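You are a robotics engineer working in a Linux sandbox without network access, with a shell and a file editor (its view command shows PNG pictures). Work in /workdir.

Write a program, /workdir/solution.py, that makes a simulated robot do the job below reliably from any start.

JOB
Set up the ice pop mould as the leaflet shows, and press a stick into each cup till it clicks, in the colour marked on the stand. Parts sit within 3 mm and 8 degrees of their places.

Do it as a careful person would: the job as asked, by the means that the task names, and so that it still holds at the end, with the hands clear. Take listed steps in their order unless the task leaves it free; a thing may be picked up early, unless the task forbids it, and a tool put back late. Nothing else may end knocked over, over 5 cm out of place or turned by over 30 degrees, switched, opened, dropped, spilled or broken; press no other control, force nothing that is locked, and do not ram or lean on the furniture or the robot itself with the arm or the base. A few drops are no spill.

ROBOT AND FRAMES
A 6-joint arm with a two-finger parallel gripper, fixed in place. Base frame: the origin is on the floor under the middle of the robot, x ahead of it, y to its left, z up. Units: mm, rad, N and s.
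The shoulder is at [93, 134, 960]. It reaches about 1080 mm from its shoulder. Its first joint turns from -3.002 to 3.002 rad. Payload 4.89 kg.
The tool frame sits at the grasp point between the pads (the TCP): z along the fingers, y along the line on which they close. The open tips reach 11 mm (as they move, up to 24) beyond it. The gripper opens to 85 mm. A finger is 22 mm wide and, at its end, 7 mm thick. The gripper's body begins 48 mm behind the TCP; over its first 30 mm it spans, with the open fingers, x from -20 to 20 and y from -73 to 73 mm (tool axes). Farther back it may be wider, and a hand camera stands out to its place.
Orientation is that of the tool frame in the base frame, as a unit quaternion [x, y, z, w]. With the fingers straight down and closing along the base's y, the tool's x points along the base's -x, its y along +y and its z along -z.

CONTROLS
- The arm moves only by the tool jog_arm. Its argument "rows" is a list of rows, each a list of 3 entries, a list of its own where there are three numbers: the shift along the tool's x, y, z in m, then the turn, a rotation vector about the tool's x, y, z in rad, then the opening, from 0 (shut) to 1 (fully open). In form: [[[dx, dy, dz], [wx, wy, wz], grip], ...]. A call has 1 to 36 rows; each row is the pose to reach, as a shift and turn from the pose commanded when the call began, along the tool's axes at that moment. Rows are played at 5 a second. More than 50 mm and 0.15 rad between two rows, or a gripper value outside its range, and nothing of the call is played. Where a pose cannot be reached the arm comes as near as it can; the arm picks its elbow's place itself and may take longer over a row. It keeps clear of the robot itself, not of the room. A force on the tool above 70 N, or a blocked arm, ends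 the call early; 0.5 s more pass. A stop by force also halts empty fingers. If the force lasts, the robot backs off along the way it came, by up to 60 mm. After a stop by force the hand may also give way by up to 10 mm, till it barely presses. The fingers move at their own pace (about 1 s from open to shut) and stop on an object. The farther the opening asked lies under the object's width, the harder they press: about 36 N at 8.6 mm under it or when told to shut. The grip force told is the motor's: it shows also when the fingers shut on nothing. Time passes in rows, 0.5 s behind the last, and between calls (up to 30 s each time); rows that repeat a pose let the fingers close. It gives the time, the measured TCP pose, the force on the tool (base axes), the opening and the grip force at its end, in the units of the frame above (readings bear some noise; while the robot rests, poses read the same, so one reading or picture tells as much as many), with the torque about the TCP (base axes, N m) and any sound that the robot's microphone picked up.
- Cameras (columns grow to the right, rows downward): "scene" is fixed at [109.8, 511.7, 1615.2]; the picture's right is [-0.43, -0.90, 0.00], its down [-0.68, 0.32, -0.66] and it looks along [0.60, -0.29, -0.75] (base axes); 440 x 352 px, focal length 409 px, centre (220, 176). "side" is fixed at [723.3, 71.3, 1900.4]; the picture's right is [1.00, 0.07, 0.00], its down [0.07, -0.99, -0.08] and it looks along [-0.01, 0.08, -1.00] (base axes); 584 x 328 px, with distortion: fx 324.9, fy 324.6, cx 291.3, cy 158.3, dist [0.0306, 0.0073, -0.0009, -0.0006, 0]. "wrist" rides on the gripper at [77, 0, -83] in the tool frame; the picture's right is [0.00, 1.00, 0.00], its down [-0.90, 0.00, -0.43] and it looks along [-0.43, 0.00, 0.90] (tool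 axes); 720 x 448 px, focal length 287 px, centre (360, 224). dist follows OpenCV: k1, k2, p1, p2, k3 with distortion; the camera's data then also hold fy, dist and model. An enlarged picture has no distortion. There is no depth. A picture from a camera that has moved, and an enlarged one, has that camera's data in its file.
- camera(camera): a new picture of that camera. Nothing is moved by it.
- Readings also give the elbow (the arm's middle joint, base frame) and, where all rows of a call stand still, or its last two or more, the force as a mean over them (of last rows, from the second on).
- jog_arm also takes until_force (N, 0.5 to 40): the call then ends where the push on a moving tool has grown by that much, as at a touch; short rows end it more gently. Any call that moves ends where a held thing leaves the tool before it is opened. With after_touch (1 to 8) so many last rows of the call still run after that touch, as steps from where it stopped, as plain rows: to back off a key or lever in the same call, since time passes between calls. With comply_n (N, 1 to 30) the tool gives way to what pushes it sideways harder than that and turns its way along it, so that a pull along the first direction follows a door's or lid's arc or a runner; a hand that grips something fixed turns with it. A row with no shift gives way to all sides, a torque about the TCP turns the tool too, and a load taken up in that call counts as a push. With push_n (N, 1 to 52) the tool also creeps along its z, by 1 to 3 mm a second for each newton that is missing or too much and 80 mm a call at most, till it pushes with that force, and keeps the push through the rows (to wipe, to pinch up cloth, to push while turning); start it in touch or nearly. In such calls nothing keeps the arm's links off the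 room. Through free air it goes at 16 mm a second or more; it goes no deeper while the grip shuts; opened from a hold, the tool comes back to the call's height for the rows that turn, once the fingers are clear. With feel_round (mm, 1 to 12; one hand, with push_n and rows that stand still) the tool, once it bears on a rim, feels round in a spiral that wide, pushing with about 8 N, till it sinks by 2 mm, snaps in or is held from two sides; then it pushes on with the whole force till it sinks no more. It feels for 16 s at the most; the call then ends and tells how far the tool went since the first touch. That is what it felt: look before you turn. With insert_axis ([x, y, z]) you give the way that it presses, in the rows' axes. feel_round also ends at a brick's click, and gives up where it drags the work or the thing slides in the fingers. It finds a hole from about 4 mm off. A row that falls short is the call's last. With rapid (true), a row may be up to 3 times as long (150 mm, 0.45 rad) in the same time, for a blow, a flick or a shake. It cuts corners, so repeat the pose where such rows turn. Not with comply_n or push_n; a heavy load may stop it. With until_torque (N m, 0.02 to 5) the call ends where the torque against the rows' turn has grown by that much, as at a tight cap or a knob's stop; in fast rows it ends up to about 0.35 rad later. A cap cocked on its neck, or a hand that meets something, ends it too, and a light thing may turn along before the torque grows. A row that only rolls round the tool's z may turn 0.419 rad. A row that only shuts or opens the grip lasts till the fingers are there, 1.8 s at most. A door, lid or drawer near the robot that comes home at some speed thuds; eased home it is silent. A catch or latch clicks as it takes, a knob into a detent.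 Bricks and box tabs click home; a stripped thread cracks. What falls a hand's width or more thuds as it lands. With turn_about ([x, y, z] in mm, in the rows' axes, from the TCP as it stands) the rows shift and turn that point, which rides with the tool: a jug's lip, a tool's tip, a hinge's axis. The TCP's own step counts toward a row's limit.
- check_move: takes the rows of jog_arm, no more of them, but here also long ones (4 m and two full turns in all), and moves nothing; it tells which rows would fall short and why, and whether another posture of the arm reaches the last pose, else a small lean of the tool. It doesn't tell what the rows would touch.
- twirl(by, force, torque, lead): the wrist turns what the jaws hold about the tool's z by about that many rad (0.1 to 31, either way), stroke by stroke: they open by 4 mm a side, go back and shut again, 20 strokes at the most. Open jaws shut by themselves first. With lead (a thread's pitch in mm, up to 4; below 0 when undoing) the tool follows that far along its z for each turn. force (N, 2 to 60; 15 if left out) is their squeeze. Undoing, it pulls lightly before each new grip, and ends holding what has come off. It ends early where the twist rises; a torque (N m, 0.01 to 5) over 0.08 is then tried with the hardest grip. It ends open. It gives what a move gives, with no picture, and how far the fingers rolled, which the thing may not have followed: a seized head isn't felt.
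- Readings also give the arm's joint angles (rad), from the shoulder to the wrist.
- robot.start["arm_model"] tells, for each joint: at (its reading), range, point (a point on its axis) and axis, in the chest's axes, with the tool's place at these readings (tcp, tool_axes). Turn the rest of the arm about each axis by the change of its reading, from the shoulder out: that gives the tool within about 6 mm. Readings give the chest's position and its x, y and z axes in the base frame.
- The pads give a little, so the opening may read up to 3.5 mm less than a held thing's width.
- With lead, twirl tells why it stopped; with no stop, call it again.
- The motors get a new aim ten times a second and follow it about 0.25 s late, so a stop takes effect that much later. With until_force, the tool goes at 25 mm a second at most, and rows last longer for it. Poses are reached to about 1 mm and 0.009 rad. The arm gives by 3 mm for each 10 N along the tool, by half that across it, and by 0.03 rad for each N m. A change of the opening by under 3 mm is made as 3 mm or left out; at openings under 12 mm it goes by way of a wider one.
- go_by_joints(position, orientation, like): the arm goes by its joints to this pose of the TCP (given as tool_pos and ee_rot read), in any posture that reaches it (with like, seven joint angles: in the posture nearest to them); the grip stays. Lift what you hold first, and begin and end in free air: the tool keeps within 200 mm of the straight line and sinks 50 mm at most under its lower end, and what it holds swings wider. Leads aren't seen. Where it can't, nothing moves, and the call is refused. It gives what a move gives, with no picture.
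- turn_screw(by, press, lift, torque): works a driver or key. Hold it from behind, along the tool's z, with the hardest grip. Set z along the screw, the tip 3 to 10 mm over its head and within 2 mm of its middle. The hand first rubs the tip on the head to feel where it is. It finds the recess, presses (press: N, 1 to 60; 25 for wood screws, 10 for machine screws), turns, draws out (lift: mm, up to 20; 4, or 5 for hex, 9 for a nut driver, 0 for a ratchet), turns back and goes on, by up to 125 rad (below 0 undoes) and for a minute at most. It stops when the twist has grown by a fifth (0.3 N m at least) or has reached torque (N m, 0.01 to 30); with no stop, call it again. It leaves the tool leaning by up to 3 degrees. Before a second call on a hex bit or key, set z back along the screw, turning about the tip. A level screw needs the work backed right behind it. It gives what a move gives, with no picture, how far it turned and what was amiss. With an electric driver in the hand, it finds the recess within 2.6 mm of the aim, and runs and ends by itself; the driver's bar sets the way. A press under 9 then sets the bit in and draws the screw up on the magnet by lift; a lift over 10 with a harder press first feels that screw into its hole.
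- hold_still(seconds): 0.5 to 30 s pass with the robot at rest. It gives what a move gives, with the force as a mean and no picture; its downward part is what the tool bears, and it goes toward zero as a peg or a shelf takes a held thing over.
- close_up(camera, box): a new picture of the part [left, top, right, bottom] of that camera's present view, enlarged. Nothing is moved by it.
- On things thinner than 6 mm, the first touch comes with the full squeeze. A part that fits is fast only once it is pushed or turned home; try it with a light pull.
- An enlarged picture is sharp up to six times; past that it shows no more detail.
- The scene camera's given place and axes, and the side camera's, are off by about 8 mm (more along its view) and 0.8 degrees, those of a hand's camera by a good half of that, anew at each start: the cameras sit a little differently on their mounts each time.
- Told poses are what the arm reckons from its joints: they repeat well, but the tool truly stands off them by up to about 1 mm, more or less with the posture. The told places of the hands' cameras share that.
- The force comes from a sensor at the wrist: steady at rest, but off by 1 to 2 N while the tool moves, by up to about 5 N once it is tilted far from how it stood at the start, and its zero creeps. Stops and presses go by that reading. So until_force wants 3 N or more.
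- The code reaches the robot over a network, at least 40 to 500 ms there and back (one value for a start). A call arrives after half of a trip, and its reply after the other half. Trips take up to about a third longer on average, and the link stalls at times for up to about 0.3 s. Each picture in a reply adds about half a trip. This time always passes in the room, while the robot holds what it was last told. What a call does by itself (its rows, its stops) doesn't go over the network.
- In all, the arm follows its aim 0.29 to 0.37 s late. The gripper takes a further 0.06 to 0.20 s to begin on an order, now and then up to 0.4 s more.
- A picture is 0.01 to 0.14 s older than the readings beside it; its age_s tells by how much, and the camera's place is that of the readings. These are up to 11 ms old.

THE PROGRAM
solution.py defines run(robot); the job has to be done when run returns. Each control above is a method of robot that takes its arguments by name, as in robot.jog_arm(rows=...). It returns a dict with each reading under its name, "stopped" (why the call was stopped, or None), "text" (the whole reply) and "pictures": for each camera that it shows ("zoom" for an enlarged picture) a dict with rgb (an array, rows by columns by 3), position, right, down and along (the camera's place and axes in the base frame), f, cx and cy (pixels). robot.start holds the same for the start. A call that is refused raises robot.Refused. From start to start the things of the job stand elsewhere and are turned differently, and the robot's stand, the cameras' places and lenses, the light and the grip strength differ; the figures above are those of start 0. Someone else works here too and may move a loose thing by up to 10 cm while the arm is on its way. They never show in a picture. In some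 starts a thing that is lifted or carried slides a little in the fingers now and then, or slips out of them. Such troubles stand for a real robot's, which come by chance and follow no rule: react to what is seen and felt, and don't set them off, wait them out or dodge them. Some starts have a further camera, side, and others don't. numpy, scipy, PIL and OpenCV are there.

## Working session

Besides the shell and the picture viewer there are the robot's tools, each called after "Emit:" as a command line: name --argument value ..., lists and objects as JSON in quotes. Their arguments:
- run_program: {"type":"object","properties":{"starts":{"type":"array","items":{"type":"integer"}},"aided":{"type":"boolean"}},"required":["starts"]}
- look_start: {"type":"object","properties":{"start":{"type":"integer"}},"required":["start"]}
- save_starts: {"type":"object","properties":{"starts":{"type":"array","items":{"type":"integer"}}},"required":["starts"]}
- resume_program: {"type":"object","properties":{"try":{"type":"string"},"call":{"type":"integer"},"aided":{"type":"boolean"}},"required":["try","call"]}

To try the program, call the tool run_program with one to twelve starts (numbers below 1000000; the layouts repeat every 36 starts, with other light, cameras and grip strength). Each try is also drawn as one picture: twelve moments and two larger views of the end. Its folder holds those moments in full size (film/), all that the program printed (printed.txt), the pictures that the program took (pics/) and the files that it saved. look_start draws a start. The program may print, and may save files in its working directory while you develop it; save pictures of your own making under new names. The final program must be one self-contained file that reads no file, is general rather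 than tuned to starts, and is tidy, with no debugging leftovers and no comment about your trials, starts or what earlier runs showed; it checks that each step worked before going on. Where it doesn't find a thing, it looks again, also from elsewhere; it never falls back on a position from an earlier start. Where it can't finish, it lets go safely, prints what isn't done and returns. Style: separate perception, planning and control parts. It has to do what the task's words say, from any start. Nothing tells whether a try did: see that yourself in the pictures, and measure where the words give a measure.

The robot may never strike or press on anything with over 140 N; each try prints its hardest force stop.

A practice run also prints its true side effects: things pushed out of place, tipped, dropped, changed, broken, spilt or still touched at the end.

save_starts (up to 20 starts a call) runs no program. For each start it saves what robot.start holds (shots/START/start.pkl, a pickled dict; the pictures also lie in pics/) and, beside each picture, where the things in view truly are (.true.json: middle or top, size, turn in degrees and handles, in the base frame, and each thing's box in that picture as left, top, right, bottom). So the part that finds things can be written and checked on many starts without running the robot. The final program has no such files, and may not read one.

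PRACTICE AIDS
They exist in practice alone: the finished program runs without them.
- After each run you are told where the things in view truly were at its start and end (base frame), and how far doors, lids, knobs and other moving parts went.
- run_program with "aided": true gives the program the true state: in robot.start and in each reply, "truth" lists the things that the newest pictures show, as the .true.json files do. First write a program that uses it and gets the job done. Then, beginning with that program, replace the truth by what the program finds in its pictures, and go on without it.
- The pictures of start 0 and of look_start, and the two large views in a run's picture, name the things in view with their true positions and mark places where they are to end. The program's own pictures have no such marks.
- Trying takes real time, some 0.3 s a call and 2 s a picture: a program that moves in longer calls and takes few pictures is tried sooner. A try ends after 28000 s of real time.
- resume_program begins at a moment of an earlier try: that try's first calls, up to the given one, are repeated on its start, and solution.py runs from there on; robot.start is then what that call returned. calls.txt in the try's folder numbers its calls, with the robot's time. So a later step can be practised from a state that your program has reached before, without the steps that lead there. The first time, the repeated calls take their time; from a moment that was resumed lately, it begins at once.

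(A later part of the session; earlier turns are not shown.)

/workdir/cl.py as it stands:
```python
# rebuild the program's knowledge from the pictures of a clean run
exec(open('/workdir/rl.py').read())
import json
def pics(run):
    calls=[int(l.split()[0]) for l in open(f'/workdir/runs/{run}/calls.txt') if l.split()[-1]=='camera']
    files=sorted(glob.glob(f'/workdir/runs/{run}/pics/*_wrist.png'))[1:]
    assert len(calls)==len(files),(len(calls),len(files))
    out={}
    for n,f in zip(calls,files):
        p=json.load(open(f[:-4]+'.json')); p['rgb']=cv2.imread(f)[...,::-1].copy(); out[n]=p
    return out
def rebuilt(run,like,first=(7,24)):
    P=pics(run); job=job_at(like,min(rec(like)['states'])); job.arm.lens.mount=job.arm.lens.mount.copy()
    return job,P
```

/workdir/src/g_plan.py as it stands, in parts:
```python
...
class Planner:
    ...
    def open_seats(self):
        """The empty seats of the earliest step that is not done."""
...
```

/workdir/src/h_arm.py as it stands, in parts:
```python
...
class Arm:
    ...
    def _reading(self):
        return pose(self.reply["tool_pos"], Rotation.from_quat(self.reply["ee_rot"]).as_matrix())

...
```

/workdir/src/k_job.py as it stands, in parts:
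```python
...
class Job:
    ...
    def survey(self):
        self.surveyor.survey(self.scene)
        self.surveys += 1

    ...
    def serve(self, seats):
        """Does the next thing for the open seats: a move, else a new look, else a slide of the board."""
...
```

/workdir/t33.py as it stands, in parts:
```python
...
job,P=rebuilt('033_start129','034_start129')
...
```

```bash
cd /workdir; ls; wc -l src/*.py; cat build.py; cat dev.py; cat x_one.py
```

```text
bod2.py
build.py
cl.py
clean_v1.py
dev.py
dims.py
e1.py
e2.py
e3.py
e4.py
ed.py
kin.py
lay.py
lg.sh
mont.py
p1.py
p2.py
p3.py
pics
rl.py
runs
shots
solution.py
src
src_bak1
src_bak2
src_bak3
src_bak4
src_bak5
src_old1
start0
t1.py
t10.py
t11.py
t12.py
t13.py
t14.py
t15.py
t16.py
t17.py
t18.py
t19.py
t2.py
t20.py
t21.py
t22.py
t23.py
t24.py
t25.py
t26.py
t27.py
t28.py
t29.py
t3.py
t30.py
t31.py
t32.py
t33.py
t34.py
t4.py
t5.py
t6.py
t7.py
t8.py
t_cal.py
t_dbg.py
t_dense.py
t_find.py
t_fing.py
t_grip.py
t_hand.py
t_loc.py
t_plan.py
t_reach.py
t_route.py
t_y.py
tl.py
v
x1.py
x_one.py
x_press.py
x_rail.py
xl.py
xlib.py
   114 src/a_geometry.py
   217 src/b_shapes.py
   279 src/c_fit.py
   294 src/d_find.py
   110 src/e_scene.py
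   265 src/f_space.py
   617 src/g_plan.py
   113 src/h_arm.py
    93 src/i_survey.py
   253 src/j_hand.py
   110 src/k_job.py
  2465 total
# usage: build.py [dev [run call]]
import sys,glob
s='\n\n\n'.join(open(f).read().strip('\n') for f in sorted(glob.glob('/workdir/src/*.py')))+'\n'
if 'dev' in sys.argv:
    d=open('/workdir/dev.py').read()
    if len(sys.argv)>3: d=d.replace('RESUME = None','RESUME = (%r, %d)'%(sys.argv[2],int(sys.argv[3])))
    s+=d
    if len(sys.argv)>4: s+=open(sys.argv[4]).read()
compile(s,'solution.py','exec'); open('/workdir/solution.py','w').write(s); print(len(s.split('\n')),'lines')


# ---------------------------------------------------------------- development wrapper
import pickle, traceback, time as _time
MAXCALLS, MAXSETBACKS, _SB = 900, 8, [0]
_LOG = open('dev.log', 'w'); _REC = []; _N = [0]
DEG = np.array([1, 1, 1, 57.3, 57.3, 57.3])
np.set_printoptions(precision=1, suppress=True, linewidth=200)
def LOG(*a):
    print('[%d]' % _N[0], *[round(float(x), 2) if isinstance(x, (float, np.floating)) else x for x in a], file=_LOG, flush=True)
def show(b): return '%s %s %s yaw %.1f tilt %.1f head %.0f'%(b.kind,b.tint,b.pose[:3,3].round(1),np.degrees(yaw_of(b.pose)),np.degrees(tilt_of(b.pose)),np.degrees(np.arctan2(b.pose[1,2],b.pose[0,2])))
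def _bodies(bs): return [(b.kind, b.tint, b.pose.copy()) for b in bs if b.kind != 'clutter']
def dump_state(job):
    sc = job.scene
    return dict(frame=job.space.frame, mount=job.arm.lens.mount, gain=job.arm.lens.gain, aim=job.arm.aim, error=job.arm.error,
                asked=job.arm.asked_opening, board=sc.board.pose, stand=sc.stand.pose, front=sc.front, marks=list(sc.marks), clicked=[s.clicked for s in sc.seats],
                loose=_bodies(sc.loose), seats=[_bodies([s.part])[0] if s.part else None for s in sc.seats],
                clutter=np.packbits(sc.clutter[0].shape.solids[0].distances < 0) if sc.clutter else None,
                held=sc.loose.index(job.hand.held) if job.hand and job.hand.held in sc.loose else None, grip=job.hand.grip if job.hand else None)
def load_state(job, d):
    job.space.frame = d['frame']; a = job.arm; a.lens.mount, a.lens.gain, a.aim, a.error, a.asked_opening = d['mount'], d['gain'], d['aim'], d['error'], d['asked']
    mk = lambda k, t, P: Body(k, dict(SHAPES, stand=STAND)[k], P, t)
    sc = job.scene = Scene([s for st in job.steps for s in st], Body('board', BOARD, d['board'], 'wood'), mk('stand', 'white', d['stand']), [mk(*b) for b in d['loose']], d['front'])
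    sc.marks = d['marks']
    for s, b in zip(sc.seats, d['seats']): s.part = b and mk(*b)
    if d['clutter'] is not None:
        g = grid(*AREA, (5, 340), step=Heap.STEP); f = np.unpackbits(d['clutter'])[:g[..., 0].size].reshape(g.shape[:-1]) > 0
        sc.clutter = [Body('clutter', Shape(plain=[Heap(g, f)]), np.eye(4))]
    job.hand = Hand(a, sc); job.planner = Planner(job.space, sc, job.steps); job.surveys = 1
    for s, c in zip(sc.seats, d.get('clicked', [])): s.clicked = c
    if d['held'] is not None: job.hand.held, job.hand.grip = sc.loose[d['held']], d['grip']
class Recorder:
    def __init__(self, robot):
        self._r = robot; self.start = robot.start; self.Refused = robot.Refused; self.job = None
    def __getattr__(self, name):
        def call(**kw):
            _N[0] += 1
            if len(_REC) > MAXCALLS or _SB[0] > MAXSETBACKS: raise KeyboardInterrupt('development limit')
            state = dump_state(self.job) if name == 'camera' and self.job and self.job.scene else None
            r = getattr(self._r, name)(**kw)
            opts = {k: v for k, v in kw.items() if k != 'rows'}
            if name == 'jog_arm':
                extra = [l for l in r['text'].split('\n') if l.split(':')[0] not in ('time', 'tool_pos', 'ee_rot', 'ft_force', 'mean force', 'torque', 'opening', 'finger_force', 'joint angles', 'elbow', 'chest position', 'chest axes', 'truth') and not l.startswith('joints allow')]
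                if opts or extra or not np.any(kw['rows'][-1][0]) or np.abs(kw['rows'][-1][0]).max() < 1e-6:
                    F = invert(self.job.space.frame)
                    LOG('    jog', len(kw['rows']), opts, 't', r['time'], apply(F, r['tool_pos']), 'F', F[:3, :3] @ r['ft_force'], 'op', r['opening'], 'ff', r['finger_force'], ' / '.join(e.replace('the force on the tool changed by as much as was asked', 'force').split('; the commanded')[0] for e in extra)[:200])
            rec = {k: v for k, v in r.items() if k != 'pictures'}
            rec['pictures'] = {k: dict(p, rgb=cv2.imencode('.png', p['rgb'])[1]) for k, p in r.get('pictures', {}).items()}
            _REC.append(dict(n=_N[0], name=name, kw=kw, reply=rec, state=state, frame=self.job.space.frame))
            return r
        return call
_STATES = {}
def _wrap(owner, name, before=None, after=None):
    f = owner[name] if isinstance(owner, dict) else getattr(owner, name)
    def g(*a, **k):
        c = before(*a, **k) if before else None
        r = f(*a, **k)
        if after: after(r, c, *a, **k)
        return r
    if isinstance(owner, dict): owner[name] = g
    else: setattr(owner, name, g)
_Q = [None, None]; _INSURVEY = [False]
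def _setq(i):
    def f(r, *a, **k): _Q[i] = r
    return f
def _best(r, *a, **k): _Q[0] = r if _Q[0] is None or r[0] > _Q[0][0] else _Q[0]
_wrap(globals(), 'refine', after=_best); _wrap(globals(), 'shown_share', after=_setq(1))
def _conf(r, c, views, body, *a, **k):
    if not _INSURVEY[0] or not r: LOG('   confirm', r, show(body), 'moved', step_between(c, body.pose) * DEG, 'edges %.2f/%d' % _Q[0], 'share %.2f/%.2f' % _Q[1])
_wrap(globals(), 'confirm', before=lambda v, b, *a, **k: (_Q.__setitem__(0, None), b.pose.copy())[1], after=_conf)
_wrap(Scene, 'follow_mould', after=lambda r, c, s, *v: LOG('   follow', s.stand.pose[:3, 3]))
_wrap(Scene, 'refit_mould', before=lambda s, v, *a: s.stand.pose.copy(), after=lambda r, c, s, v, *a: LOG('   mould', r, s.stand.pose[:3, 3], 'yaw %.2f' % np.degrees(yaw_of(s.stand.pose))))
def _upd(r, c, s, v):
    _INSURVEY[0] = False
    LOG('SURVEY', len(v), 'views; marks', s.marks, 'seated', len(s.seated), 'loose', len(s.loose), 'board', s.board.pose[:2, 3], 'yaw %.1f' % np.degrees(yaw_of(s.board.pose)))
    for b in s.loose: LOG('     ', show(b))
_wrap(Scene, 'update', before=lambda s, v: _INSURVEY.__setitem__(0, True), after=_upd)
_lean = lambda T: np.degrees(np.arccos(np.clip(-T[2, 2], -1, 1)))
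def _adv(job, seat, m):
    _STATES[_N[0]] = dump_state(job); grip = invert(m.grasp.tool) @ m.part.pose; f = m.grasp.hold.flats
    LOG('ADVANCE', seat.name, 't', job.arm.reply['time'], 'cpu %.0f' % _time.process_time(), '|', show(m.part), '->', type(m.goal).__name__ + ' loosely' * m.goal.loosely + ' in place' * m.goal.in_place,
        'stem' * (f is STEM_FLATS) + 'faces' * (f is FACE_FLATS) + 'disc' * bool(m.grasp.hold.width == DISC_TOP), 'cost %.1f+%.1f w %.0f/%.0f slant %.0f lean %.0f/%.0f' % (m.grasp.cost, m.placing.cost, m.grasp.hold.width, m.grasp.opening, np.degrees(slant_of(grip)), _lean(m.grasp.tool), _lean(m.placing.tool)))
_wrap(Job, 'advance', before=_adv)
def _sl(job, s):
    _STATES[_N[0]] = dump_state(job); LOG('ADVANCE SLIDE', s.way, 'hold', s.grasp.hold.point, 'lean %.0f' % _lean(s.grasp.tool), 'op', s.grasp.opening)
_wrap(Job, 'slide', before=_sl)
_oldwork = Job.work
def _work(self):
    try: _oldwork(self)
    except Exception: LOG(traceback.format_exc()); raise
Job.work = _work
_wrap(Planner, 'next_move', after=lambda r, c, *a: r is None and LOG('NO MOVE'))
_wrap(Scene, 'put_in', after=lambda r, c, s, p, seat: LOG('  SEATED', seat.name))
_wrap(Hand, '_hover', after=lambda r, c, h, g: LOG('   hover:', '' if r.goal is g else 'FALLBACK ' + type(r.goal).__name__, 'tool', r.tool[:3, 3], 'part', r.part[:3, 3], 'lean %.0f' % _lean(r.tool), 'grip', h.grip[:3, 3], 'slant %.1f' % np.degrees(slant_of(h.grip)), 'off', step_between(h.arm.pose, shift(z=r.goal.lift) @ r.tool) * DEG))
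_wrap(Surveyor, '_reframe', after=lambda r, c, s, P, *a, **k: LOG('reframe', step_between(np.eye(4), P) * DEG))
_oldinit = Setback.__init__
def _sb(self, *a): _oldinit(self, *a); LOG('SETBACK', *a); _SB[0] += 0 if isinstance(self, SecondThought) else 1
Setback.__init__ = _sb
RESUME = None
def run(robot):
    rec = Recorder(robot)
    if RESUME:
        old = pickle.load(open('/workdir/runs/%s/rec.pkl' % RESUME[0], 'rb'))
        rec.start = dict(old['start'], **robot.start); rec.start['arm_model'] = old['start']['arm_model']; _N[0] = RESUME[1]
    job = rec.job = Job(rec)
    if RESUME: load_state(job, old['states'][RESUME[1]]); job.begin = lambda: None
    try: experiment(job, rec) if 'experiment' in globals() else job.run()
    except BaseException:
        LOG(traceback.format_exc()); print(traceback.format_exc()[-300:])
    finally:
        pickle.dump(dict(rec=_REC, states=_STATES, start=dict(rec.start), final=dump_state(job) if job.scene else None), open('rec.pkl', 'wb'))
        LOG('END cpu %.0f' % _time.process_time())

def experiment(job, rec):
    for _ in range(COUNT):
        job.advance(*job.planner.next_move(job.arm.pose))
COUNT = 1
```

```bash
cd /workdir; cat src/k_job.py
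```

```text
# ======================================================================================
# Control: the job
# ======================================================================================

MOST_SURVEYS = 3        # in a row, for a part that is not found or cannot be reached
MOST_SLIDES = 3         # of the board, out of the way; as many more may bring it back
BOARD_PLAY = 3.0        # this near to where it first lay, the board is in its place


class Job:
    """Works through the leaflet's steps. After any setback it looks again and plans anew."""

    def __init__(self, robot):
        self.robot, self.space = robot, Space(robot.start)
        self.arm = Arm(robot, self.space)
        self.surveyor = Surveyor(self.arm)
        self.steps = leaflet_steps()
        self.seats = [seat for step in self.steps for seat in step]
        self.scene = self.hand = self.planner = None
        self.surveys = 0                # since the latest move
        self.slides = 0

    def begin(self):
        self.scene = self.surveyor.first_survey(self.seats)
        self.hand = Hand(self.arm, self.scene)
        self.planner = Planner(self.space, self.scene, self.steps)
        self.surveys = 1

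    def survey(self):
        self.surveyor.survey(self.scene)
        self.surveys += 1

    def advance(self, seat, move):
        """Makes one move toward filling the seat."""
        seat.attempts += 1
        move.part.parkings += isinstance(move.goal, ToParking)
        self.surveys = 0
        try:
            self.hand.make(move, wary=seat.setbacks < 2)
        except SecondThought:
            pass
        except (Setback, self.robot.Refused) as setback:
            print(f"{seat.name}: {setback}")
            seat.setbacks += 1
            self.planner.failed.append(move.grasp.tool)
            self.hand.put_away()
            self.survey()

    def slide(self, slide):
        """Slides the board, and looks where everything is then."""
        self.slides += 1
        self.surveys = 0
        try:
            self.hand.slide_board(slide)
        except (Setback, self.robot.Refused) as setback:
            print(f"board: {setback}")
            self.hand.put_away()
        self.survey()

    def serve(self, seats):
        """Does the next thing for the open seats: a move, else a new look, else a slide of the board."""
        if choice := self.planner.next_move(self.arm.pose):
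            self.advance(*choice)
        elif self.surveys and self.slides < MOST_SLIDES and (slide := self.planner.freeing_slide(self.arm.pose)):
            self.slide(slide)
        elif self.surveys < MOST_SURVEYS:
            self.survey()
        else:
            for seat in seats:
                print(f"{seat.name}: no way is found to bring a part there")
                seat.attempts = MOST_ATTEMPTS

    @property
    def board_astray(self):
        return self.slides > 0 and distance(self.scene.board.pose, np.eye(4)) > BOARD_PLAY

    def work(self):
        """Fills the seats, and brings the board back if it was slid. The work is looked over
        before the first stick goes in, and at the end."""
        sticks_begun = False
        while True:
            seats = self.planner.open_seats()
            if not self.surveys and (not seats or seats[0].kind == "stick" and not sticks_begun):
                self.survey()
            elif seats:
                sticks_begun |= seats[0].kind == "stick"
                self.serve(seats)
            elif (self.board_astray and self.slides < 2 * MOST_SLIDES
                  and (slide := self.planner.slide(-self.scene.board.pose[:3, 3], self.arm.pose))):
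                self.slide(slide)
            else:
                return

    def run(self):
        try:
            self.begin()
            self.work()
        except Exception as error:      # whatever has gone wrong, the hand has to end empty and clear
            print(f"The job is given up: {error}")
            if self.hand:
                    self.hand.put_away()
        left = [seat.name for seat in self.seats if not seat.part]
        left += ["sliding the board back"] * self.board_astray
        left += ["the last check of the mould"] * bool(self.scene and not self.scene.mould_seen)
        print(f"Not done: {', '.join(left)}." if left else "The mould is set up.")


def run(robot):
    Job(robot).run()
```

```bash
cd /workdir; cat src/j_hand.py src/h_arm.py
```

```text
# ======================================================================================
# Control: taking and placing
# ======================================================================================

CLEAR_HEIGHT = 190.0
TOUCH = 5.0                                         # N; the push that counts as a touch
STEM_DRAG = 18.0                                    # N; more than the drag of a stem going into its cup
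PRESS_FORCES = (14.0, 24.0, 34.0, 42.0)             # N
BOARD_DRAG = 35.0                                   # N; more than it takes to slide the board
SQUEEZE = dict(rail=7, cup=4, stick=30, board=10)   # the opening asked lies this far under the width
PLAY = dict(rail=3.0, cup=4.0, stick=46.0)          # first touched lower than this, a part has found its place


class Hand:
    """Picks parts up and puts them down, checking each step by sight and touch."""

    def __init__(self, arm, scene):
        self.arm, self.space, self.scene = arm, arm.space, scene
        self.held = self.grip = None    # the part in the fingers, and its pose in the tool frame
        self.grip_doubt = NEAR
        self.lifted_from = None         # the tool's pose before the lift, while the part hangs free

    def make(self, move, wary):
        """Carries a move out. If wary, it first makes sure of the things round the part, too."""
        if isinstance(move.goal, ToSeat):
            move.goal.seat.clicked &= move.goal.in_place
            self.arm.listener = move.goal.seat.hear
        self._take(move.part, move.grasp, wary)
        if not move.goal.in_place:
            self._lift()
            self._measure_grip(self.arm.look())
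        self._put(move.goal)

    def slide_board(self, slide):
        """Takes the rack between the fingers and slowly slides the board. A second, short pull
        makes up for what the arm gives under the drag."""
        arm, grasp = self.arm, slide.grasp
        arm.set_opening(grasp.opening)
        self._go(grasp.tool @ shift(z=-BACK_OFF))
        arrived = arm.move(grasp.tool, until_force=TOUCH)
        if arrived:
            arm.set_opening(grasp.hold.width - SQUEEZE["board"])
            arm.relax()
            start = arm.place
            for _ in range(2):
                lacking = pose((start + slide.way - arm.place) * (1, 1, 0))
                arrived = arrived and arm.holding and arm.move(lacking @ arm.pose, 4.0, rest=2, until_force=BOARD_DRAG)
            self.scene.shift_board((arm.place - start) * (1, 1, 0))
            arm.relax()
            arm.set_opening(grasp.opening)
        arm.move(arm.pose @ shift(z=-BACK_OFF), rest=2, until_force=2 * TOUCH)
        if not arrived:
            raise Setback("it did not slide all the way")
        self._rise()

    def put_away(self):
        """Lets go of whatever is still held, on free ground or where it came from, and rises."""
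        if self.lifted_from is not None and self.arm.holding:
            with contextlib.suppress(Setback):
                self._put(ToParking(self.space, self.scene, self.held))
        if self.lifted_from is not None and self.arm.holding:
            with contextlib.suppress(Setback):
                self._go(shift(z=lift_for(self.held) + 10) @ self.lifted_from)
            self.arm.move(shift(z=self.lifted_from[2, 3] - self.arm.pose[2, 3]) @ self.arm.pose, until_force=TOUCH)
        if self.held and self.arm.holding:
            self._let_go()
        self.held = self.lifted_from = None
        self._rise()

    def _go(self, tool):
        """Travels to a pose by a clear way."""
        way = self._way_to(tool)
        path = self.space.carrying_route(*way, self.scene.front) if self.held else self.space.route(*way)
        if path is None:
            raise Setback("there is no clear way")
        if not self.arm.follow(path, CARRY_STEP if self.held else TRAVEL_STEP):
            raise Setback("the move was cut short")

    def _way_to(self, tool):
        """What has to be known to find a route from here."""
        load = load_of(self.held, self.grip) if self.held else None
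        return self.arm.pose, tool, self.arm.opening, self.scene.obstacles(self.held), load

    def _rise(self):
        """Brings the empty hand up, clear of all the work."""
        joints = self.space.raised(self.arm.pose, CLEAR_HEIGHT)
        if joints is not None and self.arm.pose[2, 3] < CLEAR_HEIGHT - 5:
            tool = self.space.tools(joints)[0]
            try:
                self._go(tool)
            except Setback:
                self.arm.move(tool, until_force=2 * TOUCH)

    def _take(self, part, grasp, wary):
        """Shuts the fingers on a part."""
        self.arm.set_opening(grasp.opening)
        self._go(grasp.tool @ shift(z=-BACK_OFF))
        tool = self._aim_at(part, grasp, wary)
        self.arm.move(tool @ shift(z=-BACK_OFF + 5))
        if not self.arm.move(tool, until_force=TOUCH):
            if distance(self.arm.pose, tool) > min(4, grasp.hold.depth - 2):
                self.arm.move(tool @ shift(z=-BACK_OFF))
                raise Setback(f"the fingers met something on the way to a {part.kind}")
            self.arm.move(shift(z=0.8) @ self.arm.pose)
        self.arm.set_opening(max(grasp.hold.width - SQUEEZE[part.kind], 0))
        self.held, self.grip = part, invert(self.arm.pose) @ part.pose
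        if not self.arm.holding or self.arm.opening < grasp.hold.narrowest - 4:
            self._let_go(grasp.opening)
            raise Setback(f"the fingers shut beside a {part.kind}")
        self.grip, self.grip_doubt = grasp.hold.settled(self.grip, self.arm.opening)

    def _aim_at(self, part, grasp, wary):
        """Looks at the part from close by, and lets the planned grasp follow it."""
        scene, before, views, others = self.scene, part.pose, [self.arm.look()], self.scene.things(part)
        if not confirm(views, part, others, NEAR, nearby(views, part, others)):
            raise Setback(f"a {part.kind} is not where it was seen")
        if wary and any(is_missing(views, other, scene.things(other)) for other in scene.loose
                        if other is not part and distance(other.pose, grasp.tool) < 250):
            raise Setback("something near has been moved")
        tool = followed(grasp, part, before)
        if not alike(tool, grasp.tool, 8, rad(15)):
            raise SecondThought(f"the {part.kind} lies otherwise than it seemed")
        return tool

    def _lift(self):
        start = self.arm.pose
        if not self.arm.move(shift(z=lift_for(self.held)) @ start, rest=2, until_force=2 * TOUCH):
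            if self.arm.holding:
                self.arm.move(start, until_force=TOUCH)
            raise Setback(f"a {self.held.kind} did not come up")
        self.lifted_from = start

    def _measure_grip(self, view):
        """Finds how the part sits in the fingers, also after it has slid."""
        part, others = self.held, self.scene.things(self.held)
        part.pose = view.tool @ self.grip
        if not confirm([view], part, others, self.grip_doubt, nearby([view], part, others, view.tool[:3, 1])):
            raise Setback(f"the {part.kind} is not seen in the fingers")
        self.grip = invert(view.tool) @ part.pose

    def _placings(self, goal):
        return placings(self.space, self.held, self.grip, self.arm.opening, goal,
                        self.scene.obstacles(self.held), self.arm.pose, NEEDED)

    def _choose_placing(self, goal):
        """The best way to the goal for the part as it is held, or else to a goal on the way there."""
        goals = [goal] if np.isfinite(goal.suits(slant_of(self.grip), self.arm.opening)) else []
        if isinstance(goal, ToSeat):
            goals += [ToSeat(goal.seat, goal.stand, loosely=True)] * (self.held.kind == "stick")
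            goals += [ToParking(self.space, self.scene, self.held)]
        for option in goals:
            for placing in self._placings(option)[:8]:
                if self.space.route(*self._way_to(shift(z=option.lift) @ placing.tool)) is not None:
                    return placing
        raise Setback(f"the {self.held.kind} cannot be put down as it is held")

    def _hover(self, goal):
        """Brings the held part over its goal, and corrects by sight till it hangs right."""
        for attempt in range(6):
            placing = self._choose_placing(goal)
            goal, above = placing.goal, shift(z=placing.goal.lift) @ placing.tool
            if attempt and alike(self.arm.pose, above, 5, 0.05):
                return placing
            self._go(above)
            view = self.arm.look()
            self._measure_grip(view)
            trust = 0.0 if self.held.kind == "rail" else 0.5    # a rail hides most of the stand
            if isinstance(goal, ToSeat) and not self.scene.follow_mould(view, trust):
                raise Setback("the stand is not where it was seen")
        raise Setback(f"the {self.held.kind} keeps shifting in the fingers")

    def _has_sunk(self, placing):
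        """Whether the held part is low enough to have found its place."""
        goal, play = placing.goal, 20.0
        if isinstance(goal, ToSeat):
            play = PLAY[self.held.kind] - goal.loosely * (placing.part[2, 3] - goal.place[2, 3])
        return self.arm.pose[2, 3] - placing.tool[2, 3] < play

    def _feel_for_pegs(self, placing):
        """A rail has little play on its pegs. If it rests on them, it is pressed a little, and then moved about."""
        if self.arm.holding and not self._has_sunk(placing):
            self.arm.move(shift(z=-1.5) @ placing.tool, step=2.0, until_force=2 * TOUCH)
        if self.arm.holding and not self._has_sunk(placing):
            self.arm.feel_down()

    def _lower(self, goal):
        """Lowers the held part till it has found its place; after a miss it looks and tries again."""
        for _ in range(4):
            placing = self._hover(goal)
            goal, above = placing.goal, shift(z=placing.goal.lift) @ placing.tool
            self.arm.move(above, rest=1)
            self.arm.move(shift(z=-1.5) @ placing.tool, step=5.0, until_force=TOUCH)
            if self.held.kind == "rail":
                self._feel_for_pegs(placing)
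            if not self.arm.holding:
                raise Setback(f"the {self.held.kind} slipped out")
            if self._has_sunk(placing):
                self.lifted_from = None
                return placing
            self.arm.move(shift(z=above[2, 3] - self.arm.pose[2, 3]) @ self.arm.pose, rest=2)
        raise Setback(f"the {self.held.kind} does not go into its place")

    def _set_straight(self, goal):
        """Turns a stick that stands in its cup upright and the right way round, at its present height."""
        found = self._placings(goal)
        if not found:
            raise Setback("the stick cannot be turned as it is held")
        now = self.arm.pose @ self.grip
        way = step_between(now, shift(z=max(now[2, 3] - found[0].part[2, 3], 0)) @ found[0].part)
        path = [now @ nudge(share * way) @ invert(self.grip) for share in np.linspace(0, 1, 20)]
        if not self.arm.play(paced(path, 3.0), rest=1):
            raise Setback("the stick does not turn")
        return found[0]

    def _push_in(self, placing):
        """Pushes a stick into its cup and then, unless it is to stay loose, harder and harder till it has clicked.
        The hardest pushes are kept for a grip from above; from the side, the stick would pivot in the fingers."""
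        arm, tool, goal = self.arm, placing.tool, placing.goal
        if arm.pose[2, 3] > tool[2, 3] + 4:
            arm.move(tool, step=5.0, until_force=STEM_DRAG)
        for force in PRESS_FORCES[:0 if goal.loosely else 2 if slant_of(self.grip) > STEEP else None]:
            arm.move(shift(z=-0.5 * force) @ tool, step=1.4, until_force=float(np.clip(force - arm.push, 3, 40)))
            if goal.seat.clicked:
                break
        goal.seat.squared = not goal.loosely and arm.opening < BROAD_GRIP
        arm.ease()

    def _let_go(self, opening=None):
        self.held.pose = self.arm.pose @ self.grip
        self.held = self.lifted_from = None
        self.arm.set_opening(opening or self.arm.opening + RELEASE_PLAY)
        self.arm.move(self.arm.pose @ shift(z=-BACK_OFF), rest=2, until_force=2 * TOUCH)

    def _put(self, goal):
        """Puts the held part down, and makes sure that it is there."""
        part, scene = self.held, self.scene
        placing = self._set_straight(goal) if goal.in_place else self._lower(goal)
        goal, seating = placing.goal, isinstance(placing.goal, ToSeat)
        if seating and part.kind == "stick":
            self._push_in(placing)
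        self._let_go()
        if part.kind == "rail" and not seating:
            part.pose = levelled(part.pose, RAIL_STARTS[0][2, 3])
        views, others = [self.arm.look()], scene.things(part)
        guesses = nearby(views, part, others)
        if seating:
            guesses = itertools.chain([pose(goal.place[:3, 3], axes_from(Z, part.pose[:3, 0]))], guesses)
        if not confirm(views, part, others, NEAR, guesses):
            raise Setback(f"the {part.kind} is not seen where it was put")
        if seating and goal.seat.fits(part, scene.stand) and (part.kind != "stick" or goal.seat.clicked):
            scene.put_in(part, goal.seat)
            scene.follow_mould(views[0])
        self._rise()
# ======================================================================================
# Control: the arm
# ======================================================================================

class Setback(Exception):
    """A step did not work out; the job looks again and plans anew."""


class SecondThought(Setback):
    """A close look has shown a part otherwise than was planned for; a new plan is enough."""


MAX_ROWS = 36
ARM_GIVE = 0.6      # the most that the tool stays behind its aim, for each N


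class Arm:
    """Moves the arm, works the gripper and takes pictures. Poses are in the board's frame."""

    def __init__(self, robot, space):
        self.robot, self.space, self.lens = robot, space, Lens()
        self.reply = robot.start
        self.asked_opening = FULL_OPENING
        self.aim = self._reading()      # the commanded pose, in the base frame
        self.error = np.eye(4)          # how the tool stood off its aim at the latest picture
        self.listener = None            # is told every sound that is heard

    def _listen(self, reply):
        if self.listener:
            for sound in str(reply.get("heard")).lower().split(","):
                self.listener(sound)
        return reply

    def _reading(self):
        return pose(self.reply["tool_pos"], Rotation.from_quat(self.reply["ee_rot"]).as_matrix())

    @property
    def pose(self):
        """Where the tool is meant to be."""
        return invert(self.space.frame) @ self.aim @ self.error

    @property
    def place(self):
        """Where the tool is read to be; under a load it stands off its aim."""
        return apply(invert(self.space.frame), self.reply["tool_pos"])

    @property
    def opening(self):
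        return self.reply["opening"]

    @property
    def holding(self):
        return self.opening > self.asked_opening + 1.2

    @property
    def push(self):
        """How hard the tool presses down."""
        return self.reply["ft_force"][2]

    def _row(self, step):
        return [(step[:3] / 1000).tolist(), step[3:].tolist(), float(np.clip(self.asked_opening / FULL_OPENING, 0, 1))]

    def play(self, tools, rest=0, **options):
        """Sends one row for each pose, then rests; tells whether all rows were played."""
        aims = [self.space.frame @ tool @ invert(self.error) for tool in list(tools) + [tools[-1]] * rest]
        for first in range(0, len(aims), MAX_ROWS):
            batch = aims[first:first + MAX_ROWS]
            rows = [self._row(step_between(self.aim, aim)) for aim in batch]
            self.reply = self._listen(self.robot.jog_arm(rows=rows, **options))
            if self.reply["stopped"] and "until_force" in options:
                way, gone = step_between(self.aim, batch[-1]), step_between(self.aim, self._reading())
                self.aim = self.aim @ nudge(way * (gone[:3] @ way[:3]) / max(way[:3] @ way[:3], 1.0))
                return False
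            give = ARM_GIVE * np.linalg.norm(self.reply["ft_force"])
            if self.reply["stopped"] or distance(self._reading(), batch[-1]) > 15 + give:
                self.aim, self.error = self._reading(), np.eye(4)
                return False
            self.aim = batch[-1]
        return True

    def follow(self, path, step=TRAVEL_STEP):
        self.error = np.eye(4)
        return self.play(paced([self.pose] + list(path[1:]), step), rest=2)

    def move(self, tool, step=15.0, rest=0, **options):
        """A straight move."""
        return self.play(paced([self.pose, tool], step), rest, **options)

    def feel_down(self):
        """Presses down lightly and feels round in a small spiral till the held part sinks into its place."""
        self.reply = self.robot.jog_arm(rows=[self._row(np.zeros(6))] * 5, push_n=8, feel_round=4,
                                        insert_axis=(-self.aim[2, :3]).tolist())
        self.aim, self.error = self._reading(), np.eye(4)

    def ease(self):
        """Stops pressing down, without leaving the place."""
        held_back = self._reading()[2, 3] - self.aim[2, 3]
        if held_back > 1:
            self.move(shift(z=held_back) @ self.pose, rest=1)

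    def relax(self):
        """Stops pushing in any direction, without leaving the place."""
        self.move(pose(self.place - self.pose[:3, 3]) @ self.pose, step=4.0, rest=1)

    def set_opening(self, opening):
        self.asked_opening = opening
        self.play([self.pose], rest=2)

    def look(self):
        picture = self._listen(self.robot.camera(camera="wrist"))["pictures"]["wrist"]
        view = View(picture, self.space.frame, self.lens, self.opening)
        self.error = invert(self.aim) @ self.space.frame @ view.tool
        return view
```

```bash
cd /workdir; cat t33.py; echo ------; cat t34.py; echo -----; cat rl.py; cat x_rail.py; ls runs | tail -40
```

```text
exec(open('/workdir/cl.py').read())
job,P=rebuilt('033_start129','034_start129')
V=lambda n,op=54: View(P[n],job.space.frame,job.arm.lens,op)
ns=[52,54,57,59,61,63,65,68,70,72]
ims=[]
for n in [47]+ns:
    v=V(n); ims.append(bright(draw(v,[],2,(np.array([60,80,40.]),90))))
cv2.imwrite('v/a.png',np.vstack([np.hstack((ims+[ims[0]*0])[i:i+4]) for i in (0,4,8)]))
sc=job.scene
r=[b for b in sc.loose if b.kind=='rail']; sc.put_in(min(r,key=lambda b:b.pose[0,3]),job.seats[0])
views=[V(n) for n in ns]; sc.update(views)
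print([show(b) for b in sc.loose if b.kind=="rail"])
print(apply(invert(job.space.frame),[801,212,777]))
for b in sc.loose:
    if b.kind=='rail': print('roll/pitch/yaw',Rotation.from_matrix(b.pose[:3,:3]).as_euler('ZYX',degrees=True)[::-1], refine(views,b.at(b.pose),sc.things(b)))
hand=views[-1].tool; t=time.time()
seat,m=job.planner.next_move(hand)
lean=lambda T: np.degrees(np.arccos(-T[2,2]))
print(seat.name,type(m.goal).__name__,m.grasp.hold.point,m.grasp.hold.depth,'op',m.grasp.opening,'cost',m.grasp.cost,m.placing.cost,'lean',lean(m.grasp.tool),lean(m.placing.tool),m.placing.part[:3,3],time.time()-t)
st=dump_state(job); os.makedirs('runs/fake129',exist_ok=True); pickle.dump(dict(start=rec('034_start129')['start'],states={72:st}),open('runs/fake129/rec.pkl','wb'))
------
exec(open('/workdir/cl.py').read())
job,P=rebuilt('033_start132','034_start132')
V=lambda n,op=21: View(P[n],job.space.frame,job.arm.lens,op)
ims=[]
for n in [k for k in P if 300<=k<=392]:
    v=V(n); print(n,v.tool[:3,3].round(1),'lean %.0f'%np.degrees(np.arccos(-v.tool[2,2])))
-----
# load recorded runs
exec(open('/workdir/tl.py').read())
_d=open('/workdir/dev.py').read(); exec(_d[_d.index('def _bodies'):_d.index('class Recorder')])
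class FakeRobot:
    Refused=Exception
    def __init__(s,start): s.start=start
_R={}
def rec(run):
    run=glob.glob('/workdir/runs/%03d_*'%run)[0] if isinstance(run,int) else (run if '/' in run else '/workdir/runs/'+run)
    if run not in _R: _R[run]=pickle.load(open(run+'/rec.pkl','rb'))
    return _R[run]
def job_at(run,n):
    R=rec(run); job=Job(FakeRobot(R['start'])); e=[r for r in R['rec'] if r['n']==n]
    st=e[0]['state'] if e and e[0]['state'] else R['states'].get(n) or R['final']
    load_state(job,st); return job
def view_at(run,n,job=None):
    R=rec(run); job=job or job_at(run,n); e=[r for r in R['rec'] if r['n']==n][0]; prev=[r for r in R['rec'] if r['n']<n and 'opening' in r['reply']]
    p=dict(e['reply']['pictures']['wrist']); p['rgb']=cv2.imdecode(p['rgb'],1)
    v=View(p,job.space.frame,job.arm.lens,prev[-1]['reply']['opening'] if prev else 85); v.truth=e['reply'].get('truth'); return v
def truth(v,job,name):
    F=invert(job.space.frame)
    return [(t['name'],apply(F,t['centre']).round(1),t['yaw'],t['tilt']) for t in v.truth or [] if name in t['name']]
def bright(im,g=0.7): return (255*(im/255.)**g).astype('u1')
def experiment(job, robot):
    hand, arm = job.hand, job.arm
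    seat, move = job.planner.next_move(arm.pose)
    hand._take(move.part, move.grasp, False); hand._lift(); hand._measure_grip(arm.look())
    tool = hand._hover(move.goal).tool
    up = shift(z=21) @ tool; down = shift(z=9) @ tool
    def stand(): 
        t = [t for t in robot.camera(camera='wrist')['truth'] if 'stand' in t['name']]
        return t and t[0]['centre']
    for force in (5.0, 15.0):
        for y in (-1.6, -0.8, 0, 0.8, 1.6):
            out = []
            for x in (-2.4, -1.6, -0.8, 0, 0.8, 1.6):
                arm.move(shift(x, y) @ up, rest=2); p = apply(invert(job.space.frame), arm.reply['tool_pos'])
                ok = arm.move(shift(x, y) @ down, step=4.0, until_force=force)
                out.append('%s(%.1f,%.1f)' % ('IN ' if ok else '-- ', *(p - tool[:3, 3])[:2]))
                arm.move(shift(x, y) @ up)
            LOG('MAP', force, ' '.join(out))
        LOG('MAP stand', stand())
    for x, y in ((2.5, 0), (0, 2.5), (-2.5, -2.5)):
        arm.move(shift(x, y) @ up, rest=2); arm.move(shift(x, y) @ down, step=4.0, until_force=4.0)
        r = robot.jog_arm(rows=[[[0, 0, 0], [0, 0, 0], arm.asked_opening / 85]] * 5, push_n=8, feel_round=5)
        LOG('MAP feel', x, y, apply(invert(job.space.frame), r['tool_pos']) - tool[:3, 3], r['text'][-600:].replace('\n', ' / '))
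        arm.reply = r; arm.aim, arm.error = arm._reading(), np.eye(4)
        arm.move(shift(z=up[2, 3] - arm.pose[2, 3]) @ arm.pose); LOG('MAP stand', stand())
027_start86
027_start87
028_start45
029_start45
030_start108
030_start109
030_start110
030_start111
030_start112
030_start113
030_start114
030_start115
030_start116
030_start117
030_start118
030_start119
031_start117
032_start120
032_start121
032_start122
032_start123
032_start147
032_start153
033_start124
033_start125
033_start126
033_start127
033_start128
033_start129
033_start130
033_start131
033_start132
033_start133
033_start134
033_start135
034_start129
034_start132
035_start132
036_start132
fake129
```

```bash
cd /workdir; cat > x_edge.py <<'EOF'

def experiment(job, rec):
    job.arm.aim = job.arm._reading(); job.arm.error = np.eye(4); job.arm.asked_opening = job.arm.opening
    job.survey()
    for _ in range(8):
        seats = job.planner.open_seats()
        if seats[0].kind != 'rail': break
        job.serve(seats)
EOF
OMP_NUM_THREADS=1 python3 t33.py 2>&1 | tail; python3 build.py dev fake129 72 x_edge.py; sed -n 66,76p runs/033_start129/calls.txt | cut -c1-160
```

```text
['rail blue [56.1 76.3 37. ] yaw 1 tilt 90.3 head 91']
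[55.52 76.76 38.43]
roll/pitch/yaw [-90.31  -3.56   0.83] (0.693150870220948, 1154)
front rail ToParking (84, np.float64(-22.0), 0) 9.0 op 24 cost 2.7613157895618503 5.474697778443535 lean 3.569257888444513 44.99639417828679 [-225.36  104.81   40.1 ] 8.41965651512146
2594 lines
66 211.4 s jog_arm
67 212.6 s jog_arm
68 212.9 s camera
69 220.8 s jog_arm
70 221.1 s camera
71 226.4 s jog_arm
72 226.7 s camera
73 250.9 s jog_arm
74 251.2 s camera
75 259.5 s jog_arm
76 261.8 s jog_arm
```

Emit:
resume_program --try "033_start129" --call 72

```text
start 129: the program ran to its end; ended at 388 s after 53 calls; force stops 0; side effects: none; picture: runs/037_start129/film.png
truly, at the start (base frame, mm): blue rail middle [619.0, 429.0, 766.0], turned -45.0 degrees; blue rail middle [938.0, 110.0, 766.0], turned -45.0 degrees; mould cup middle [445.0, 507.0, 781.0], turned -26.0 degrees; mould cup middle [480.0, 442.0, 790.0], turned -142.0 degrees; mould cup middle [506.0, 225.0, 781.0], turned 153.0 degrees; mould cup middle [381.0, 395.0, 781.0], turned 73.0 degrees; mould cup middle [501.0, 353.0, 790.0], turned 115.0 degrees; mould cup middle [820.0, 315.0, 781.0], turned 42.0 degrees; red pop stick middle [1010.0, -20.0, 763.0], turned 26.0 degrees; yellow pop stick middle [760.0, -3.0, 763.0], turned 101.0 degrees; green pop stick middle [888.0, -140.0, 763.0], turned -65.0 degrees; red pop stick middle [955.0, 233.0, 763.0], turned 91.0 degrees; yellow pop stick middle [632.0, 86.0, 763.0], turned -129.0 degrees; green pop stick middle [816.0, -62.0, 763.0], turned 100.0 degrees; mould stand middle [707.0, 198.0, 794.0], turned -45.0 degrees
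truly, at the end (base frame, mm): blue rail middle [730.0, 221.0, 828.0], turned -45.0 degrees; blue rail middle [685.0, 176.0, 828.0], turned 135.0 degrees; mould cup middle [445.0, 507.0, 781.0], turned -26.0 degrees; mould cup middle [480.0, 442.0, 790.0], turned -142.0 degrees; mould cup middle [506.0, 225.0, 781.0], turned 153.0 degrees; mould cup middle [381.0, 395.0, 781.0], turned 73.0 degrees; mould cup middle [501.0, 353.0, 790.0], turned 115.0 degrees; mould cup middle [820.0, 315.0, 781.0], turned 42.0 degrees; red pop stick middle [1010.0, -20.0, 763.0], turned 26.0 degrees; yellow pop stick middle [760.0, -3.0, 763.0], turned 101.0 degrees; green pop stick middle [888.0, -140.0, 763.0], turned -65.0 degrees; red pop stick middle [955.0, 233.0, 763.0], turned 91.0 degrees; yellow pop stick middle [632.0, 86.0, 763.0], turned -129.0 degrees; green pop stick middle [816.0, -62.0, 763.0], turned 100.0 degrees; mould stand middle [707.0, 198.0, 794.0], turned -45.0 degrees; mould board middle [732.0, 223.0, 775.0], turned -45.0 degrees
```

```bash
cd /workdir; cat runs/037_start129/printed.txt | tail -20; grep -v "^\[[0-9]*\]       " runs/037_start129/dev.log | cut -c1-220
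```

```text
[93]    mould True [-0.3  0.5  9.4] yaw 0.10
[93] SURVEY 10 views; marks ['red', 'yellow', 'green'] seated 1 loose 13 board [-0.3  0. ] yaw -0.0
[93] ADVANCE front rail t 291.8 cpu 20 | rail blue [56.1 76.2 36.9] yaw 0.8 tilt 90.2 head 91 -> ToParking faces cost 2.8+5.5 w 10/24 slant 90 lean 4/45
[94]     jog 3 {} t 312.3 [215.5 -92.5 353.9] F [-1.1  0.1  1.5] op 24.3 ff 0.1 
[96]    confirm True rail blue [56.2 76.4 37.7] yaw 0.8 tilt 89.7 head 91 moved [ 0.2 -0.8  0.1  0.5  0.   0.6] edges 0.99/116 share 0.98/0.95
[98]     jog 6 {'until_force': 5.0} t 320.9 [137.8  77.3  79.8] F [-0.5  0.5  1.2] op 24.3 ff 0.0 
[99]     jog 3 {} t 322.9 [137.7  77.2  79.6] F [-0.6  0.6  1.3] op 10.1 ff 26.3 
[100]     jog 7 {'until_force': 10.0} t 325.9 [138.   77.6 119.3] F [-0.3  0.4 -0.2] op 10.1 ff 26.2 
[101]    confirm True rail blue [56.9 76.3 77.6] yaw 1.0 tilt 90.0 head 91 moved [-0.  -0.1  0.3  0.5  0.1  0.1] edges 1.00/57 share 0.97/0.64
[103]    confirm True rail blue [-224.7  105.2   80.4] yaw 0.4 tilt 44.9 head 90 moved [-0.2  0.3  0.   0.2 -0.1  0.4] edges 1.00/57 share 0.97/0.64
[103]    hover:  tool [-141.7   77.5   67.5] part [-225.2  104.6   40.1] lean 44 grip [-84.3  -0.3  36.9] slant 89.4 off [-1.   0.6 -1.1 -0.1  0.6 -0. ]
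[105]     jog 11 {'until_force': 5.0} t 336.9 [-142.3   77.2   67.5] F [-0.4 -0.1  4.5] op 10.1 ff 26.4 
[106]     jog 3 {} t 338.6 [-142.5   77.5   66.5] F [-1.   0.7  2.6] op 19.2 ff 0.2 
[107]     jog 8 {'until_force': 10.0} t 342.1 [-143.6   42.2  101.7] F [-1.3  1.   2.3] op 19.2 ff 0.1 
[108]    confirm True rail blue [-226.1   97.7   25.5] yaw 1.8 tilt 0.7 head -55 moved [-0.9 -6.9 -0.5  0.6  0.4  1.8] edges 0.99/126 share 0.96/0.41
[109] ADVANCE front rail t 345.4 cpu 27 | rail blue [-226.1   97.7   25.5] yaw 1.8 tilt 0.7 head -55 -> ToSeat  cost 0.7+2.8 w 44/58 slant 0 lean 1/0
[110]     jog 3 {} t 352.8 [-142.5   42.2  190.9] F [-0.9  0.5  1.9] op 58.0 ff 0.0 
[112]    confirm True rail blue [-225.    96.9   26.5] yaw 1.4 tilt 0.3 head -60 moved [ 1.1 -0.9  1.  -0.4 -0.3 -0.4] edges 0.98/235 share 0.98/1.00
[114]     jog 6 {'until_force': 5.0} t 364.6 [-225.8   96.4   43.9] F [-0.6  0.1  1.1] op 58.0 ff 0.0 
[115]     jog 3 {} t 366.7 [-225.8   96.4   43.9] F [-0.8  0.3  1.3] op 44.1 ff 40.8 
[116]     jog 7 {'until_force': 10.0} t 369.8 [-225.8   96.1   83.9] F [-0.1  0.2  0.2] op 44.1 ff 41.0 
[117]    confirm True rail blue [-224.8   96.4   66.4] yaw 1.4 tilt 0.3 head -102 moved [ 0.4 -0.1  0.4 -0.3 -0.1  0.1] edges 0.93/164 share 0.98/0.82
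[119]    confirm True rail blue [  0.3 -30.9 114.6] yaw 0.4 tilt 0.4 head -6 moved [ 0.  -0.   0.  -0.3  0.  -0. ] edges 0.94/164 share 0.98/0.82
[119]    mould True [-0.2  0.9  9.1] yaw -0.01
[119]    follow [-0.3  0.5  9.4]
[119]    hover:  tool [ -0.5 -31.7 105.6] part [ -0.2 -31.6  88.3] lean 1 grip [-0.4 -0.1 17.2] slant 0.7 off [ 0.6 -0.7  0.2 -0.  -0.3  0.3]
[121]     jog 8 {'until_force': 5.0} t 379.9 [ -1.  -31.6 105.9] F [-1.1 -0.3  3.6] op 44.1 ff 40.9 
[122]     jog 3 {} t 381.8 [ -1.3 -31.6 104.2] F [-0.6  0.1  1. ] op 52.8 ff 0.1 
[123]     jog 8 {'until_force': 10.0} t 385.3 [ -0.3 -32.7 153.9] F [-0.6  0.4  0.2] op 52.8 ff 0.2 
[124]    confirm True rail blue [ -0.  -31.3  88.1] yaw -0.0 tilt 0.1 head 119 moved [ 0.1  0.3  1.3 -0.2 -0.1 -0.1] edges 0.95/204 share 0.98/0.95
[124]   SEATED front rail
[124]    mould True [-0.2  0.5  9.4] yaw 0.01
[124]    follow [-0.2  0.5  9.4]
[125] END cpu 28
```

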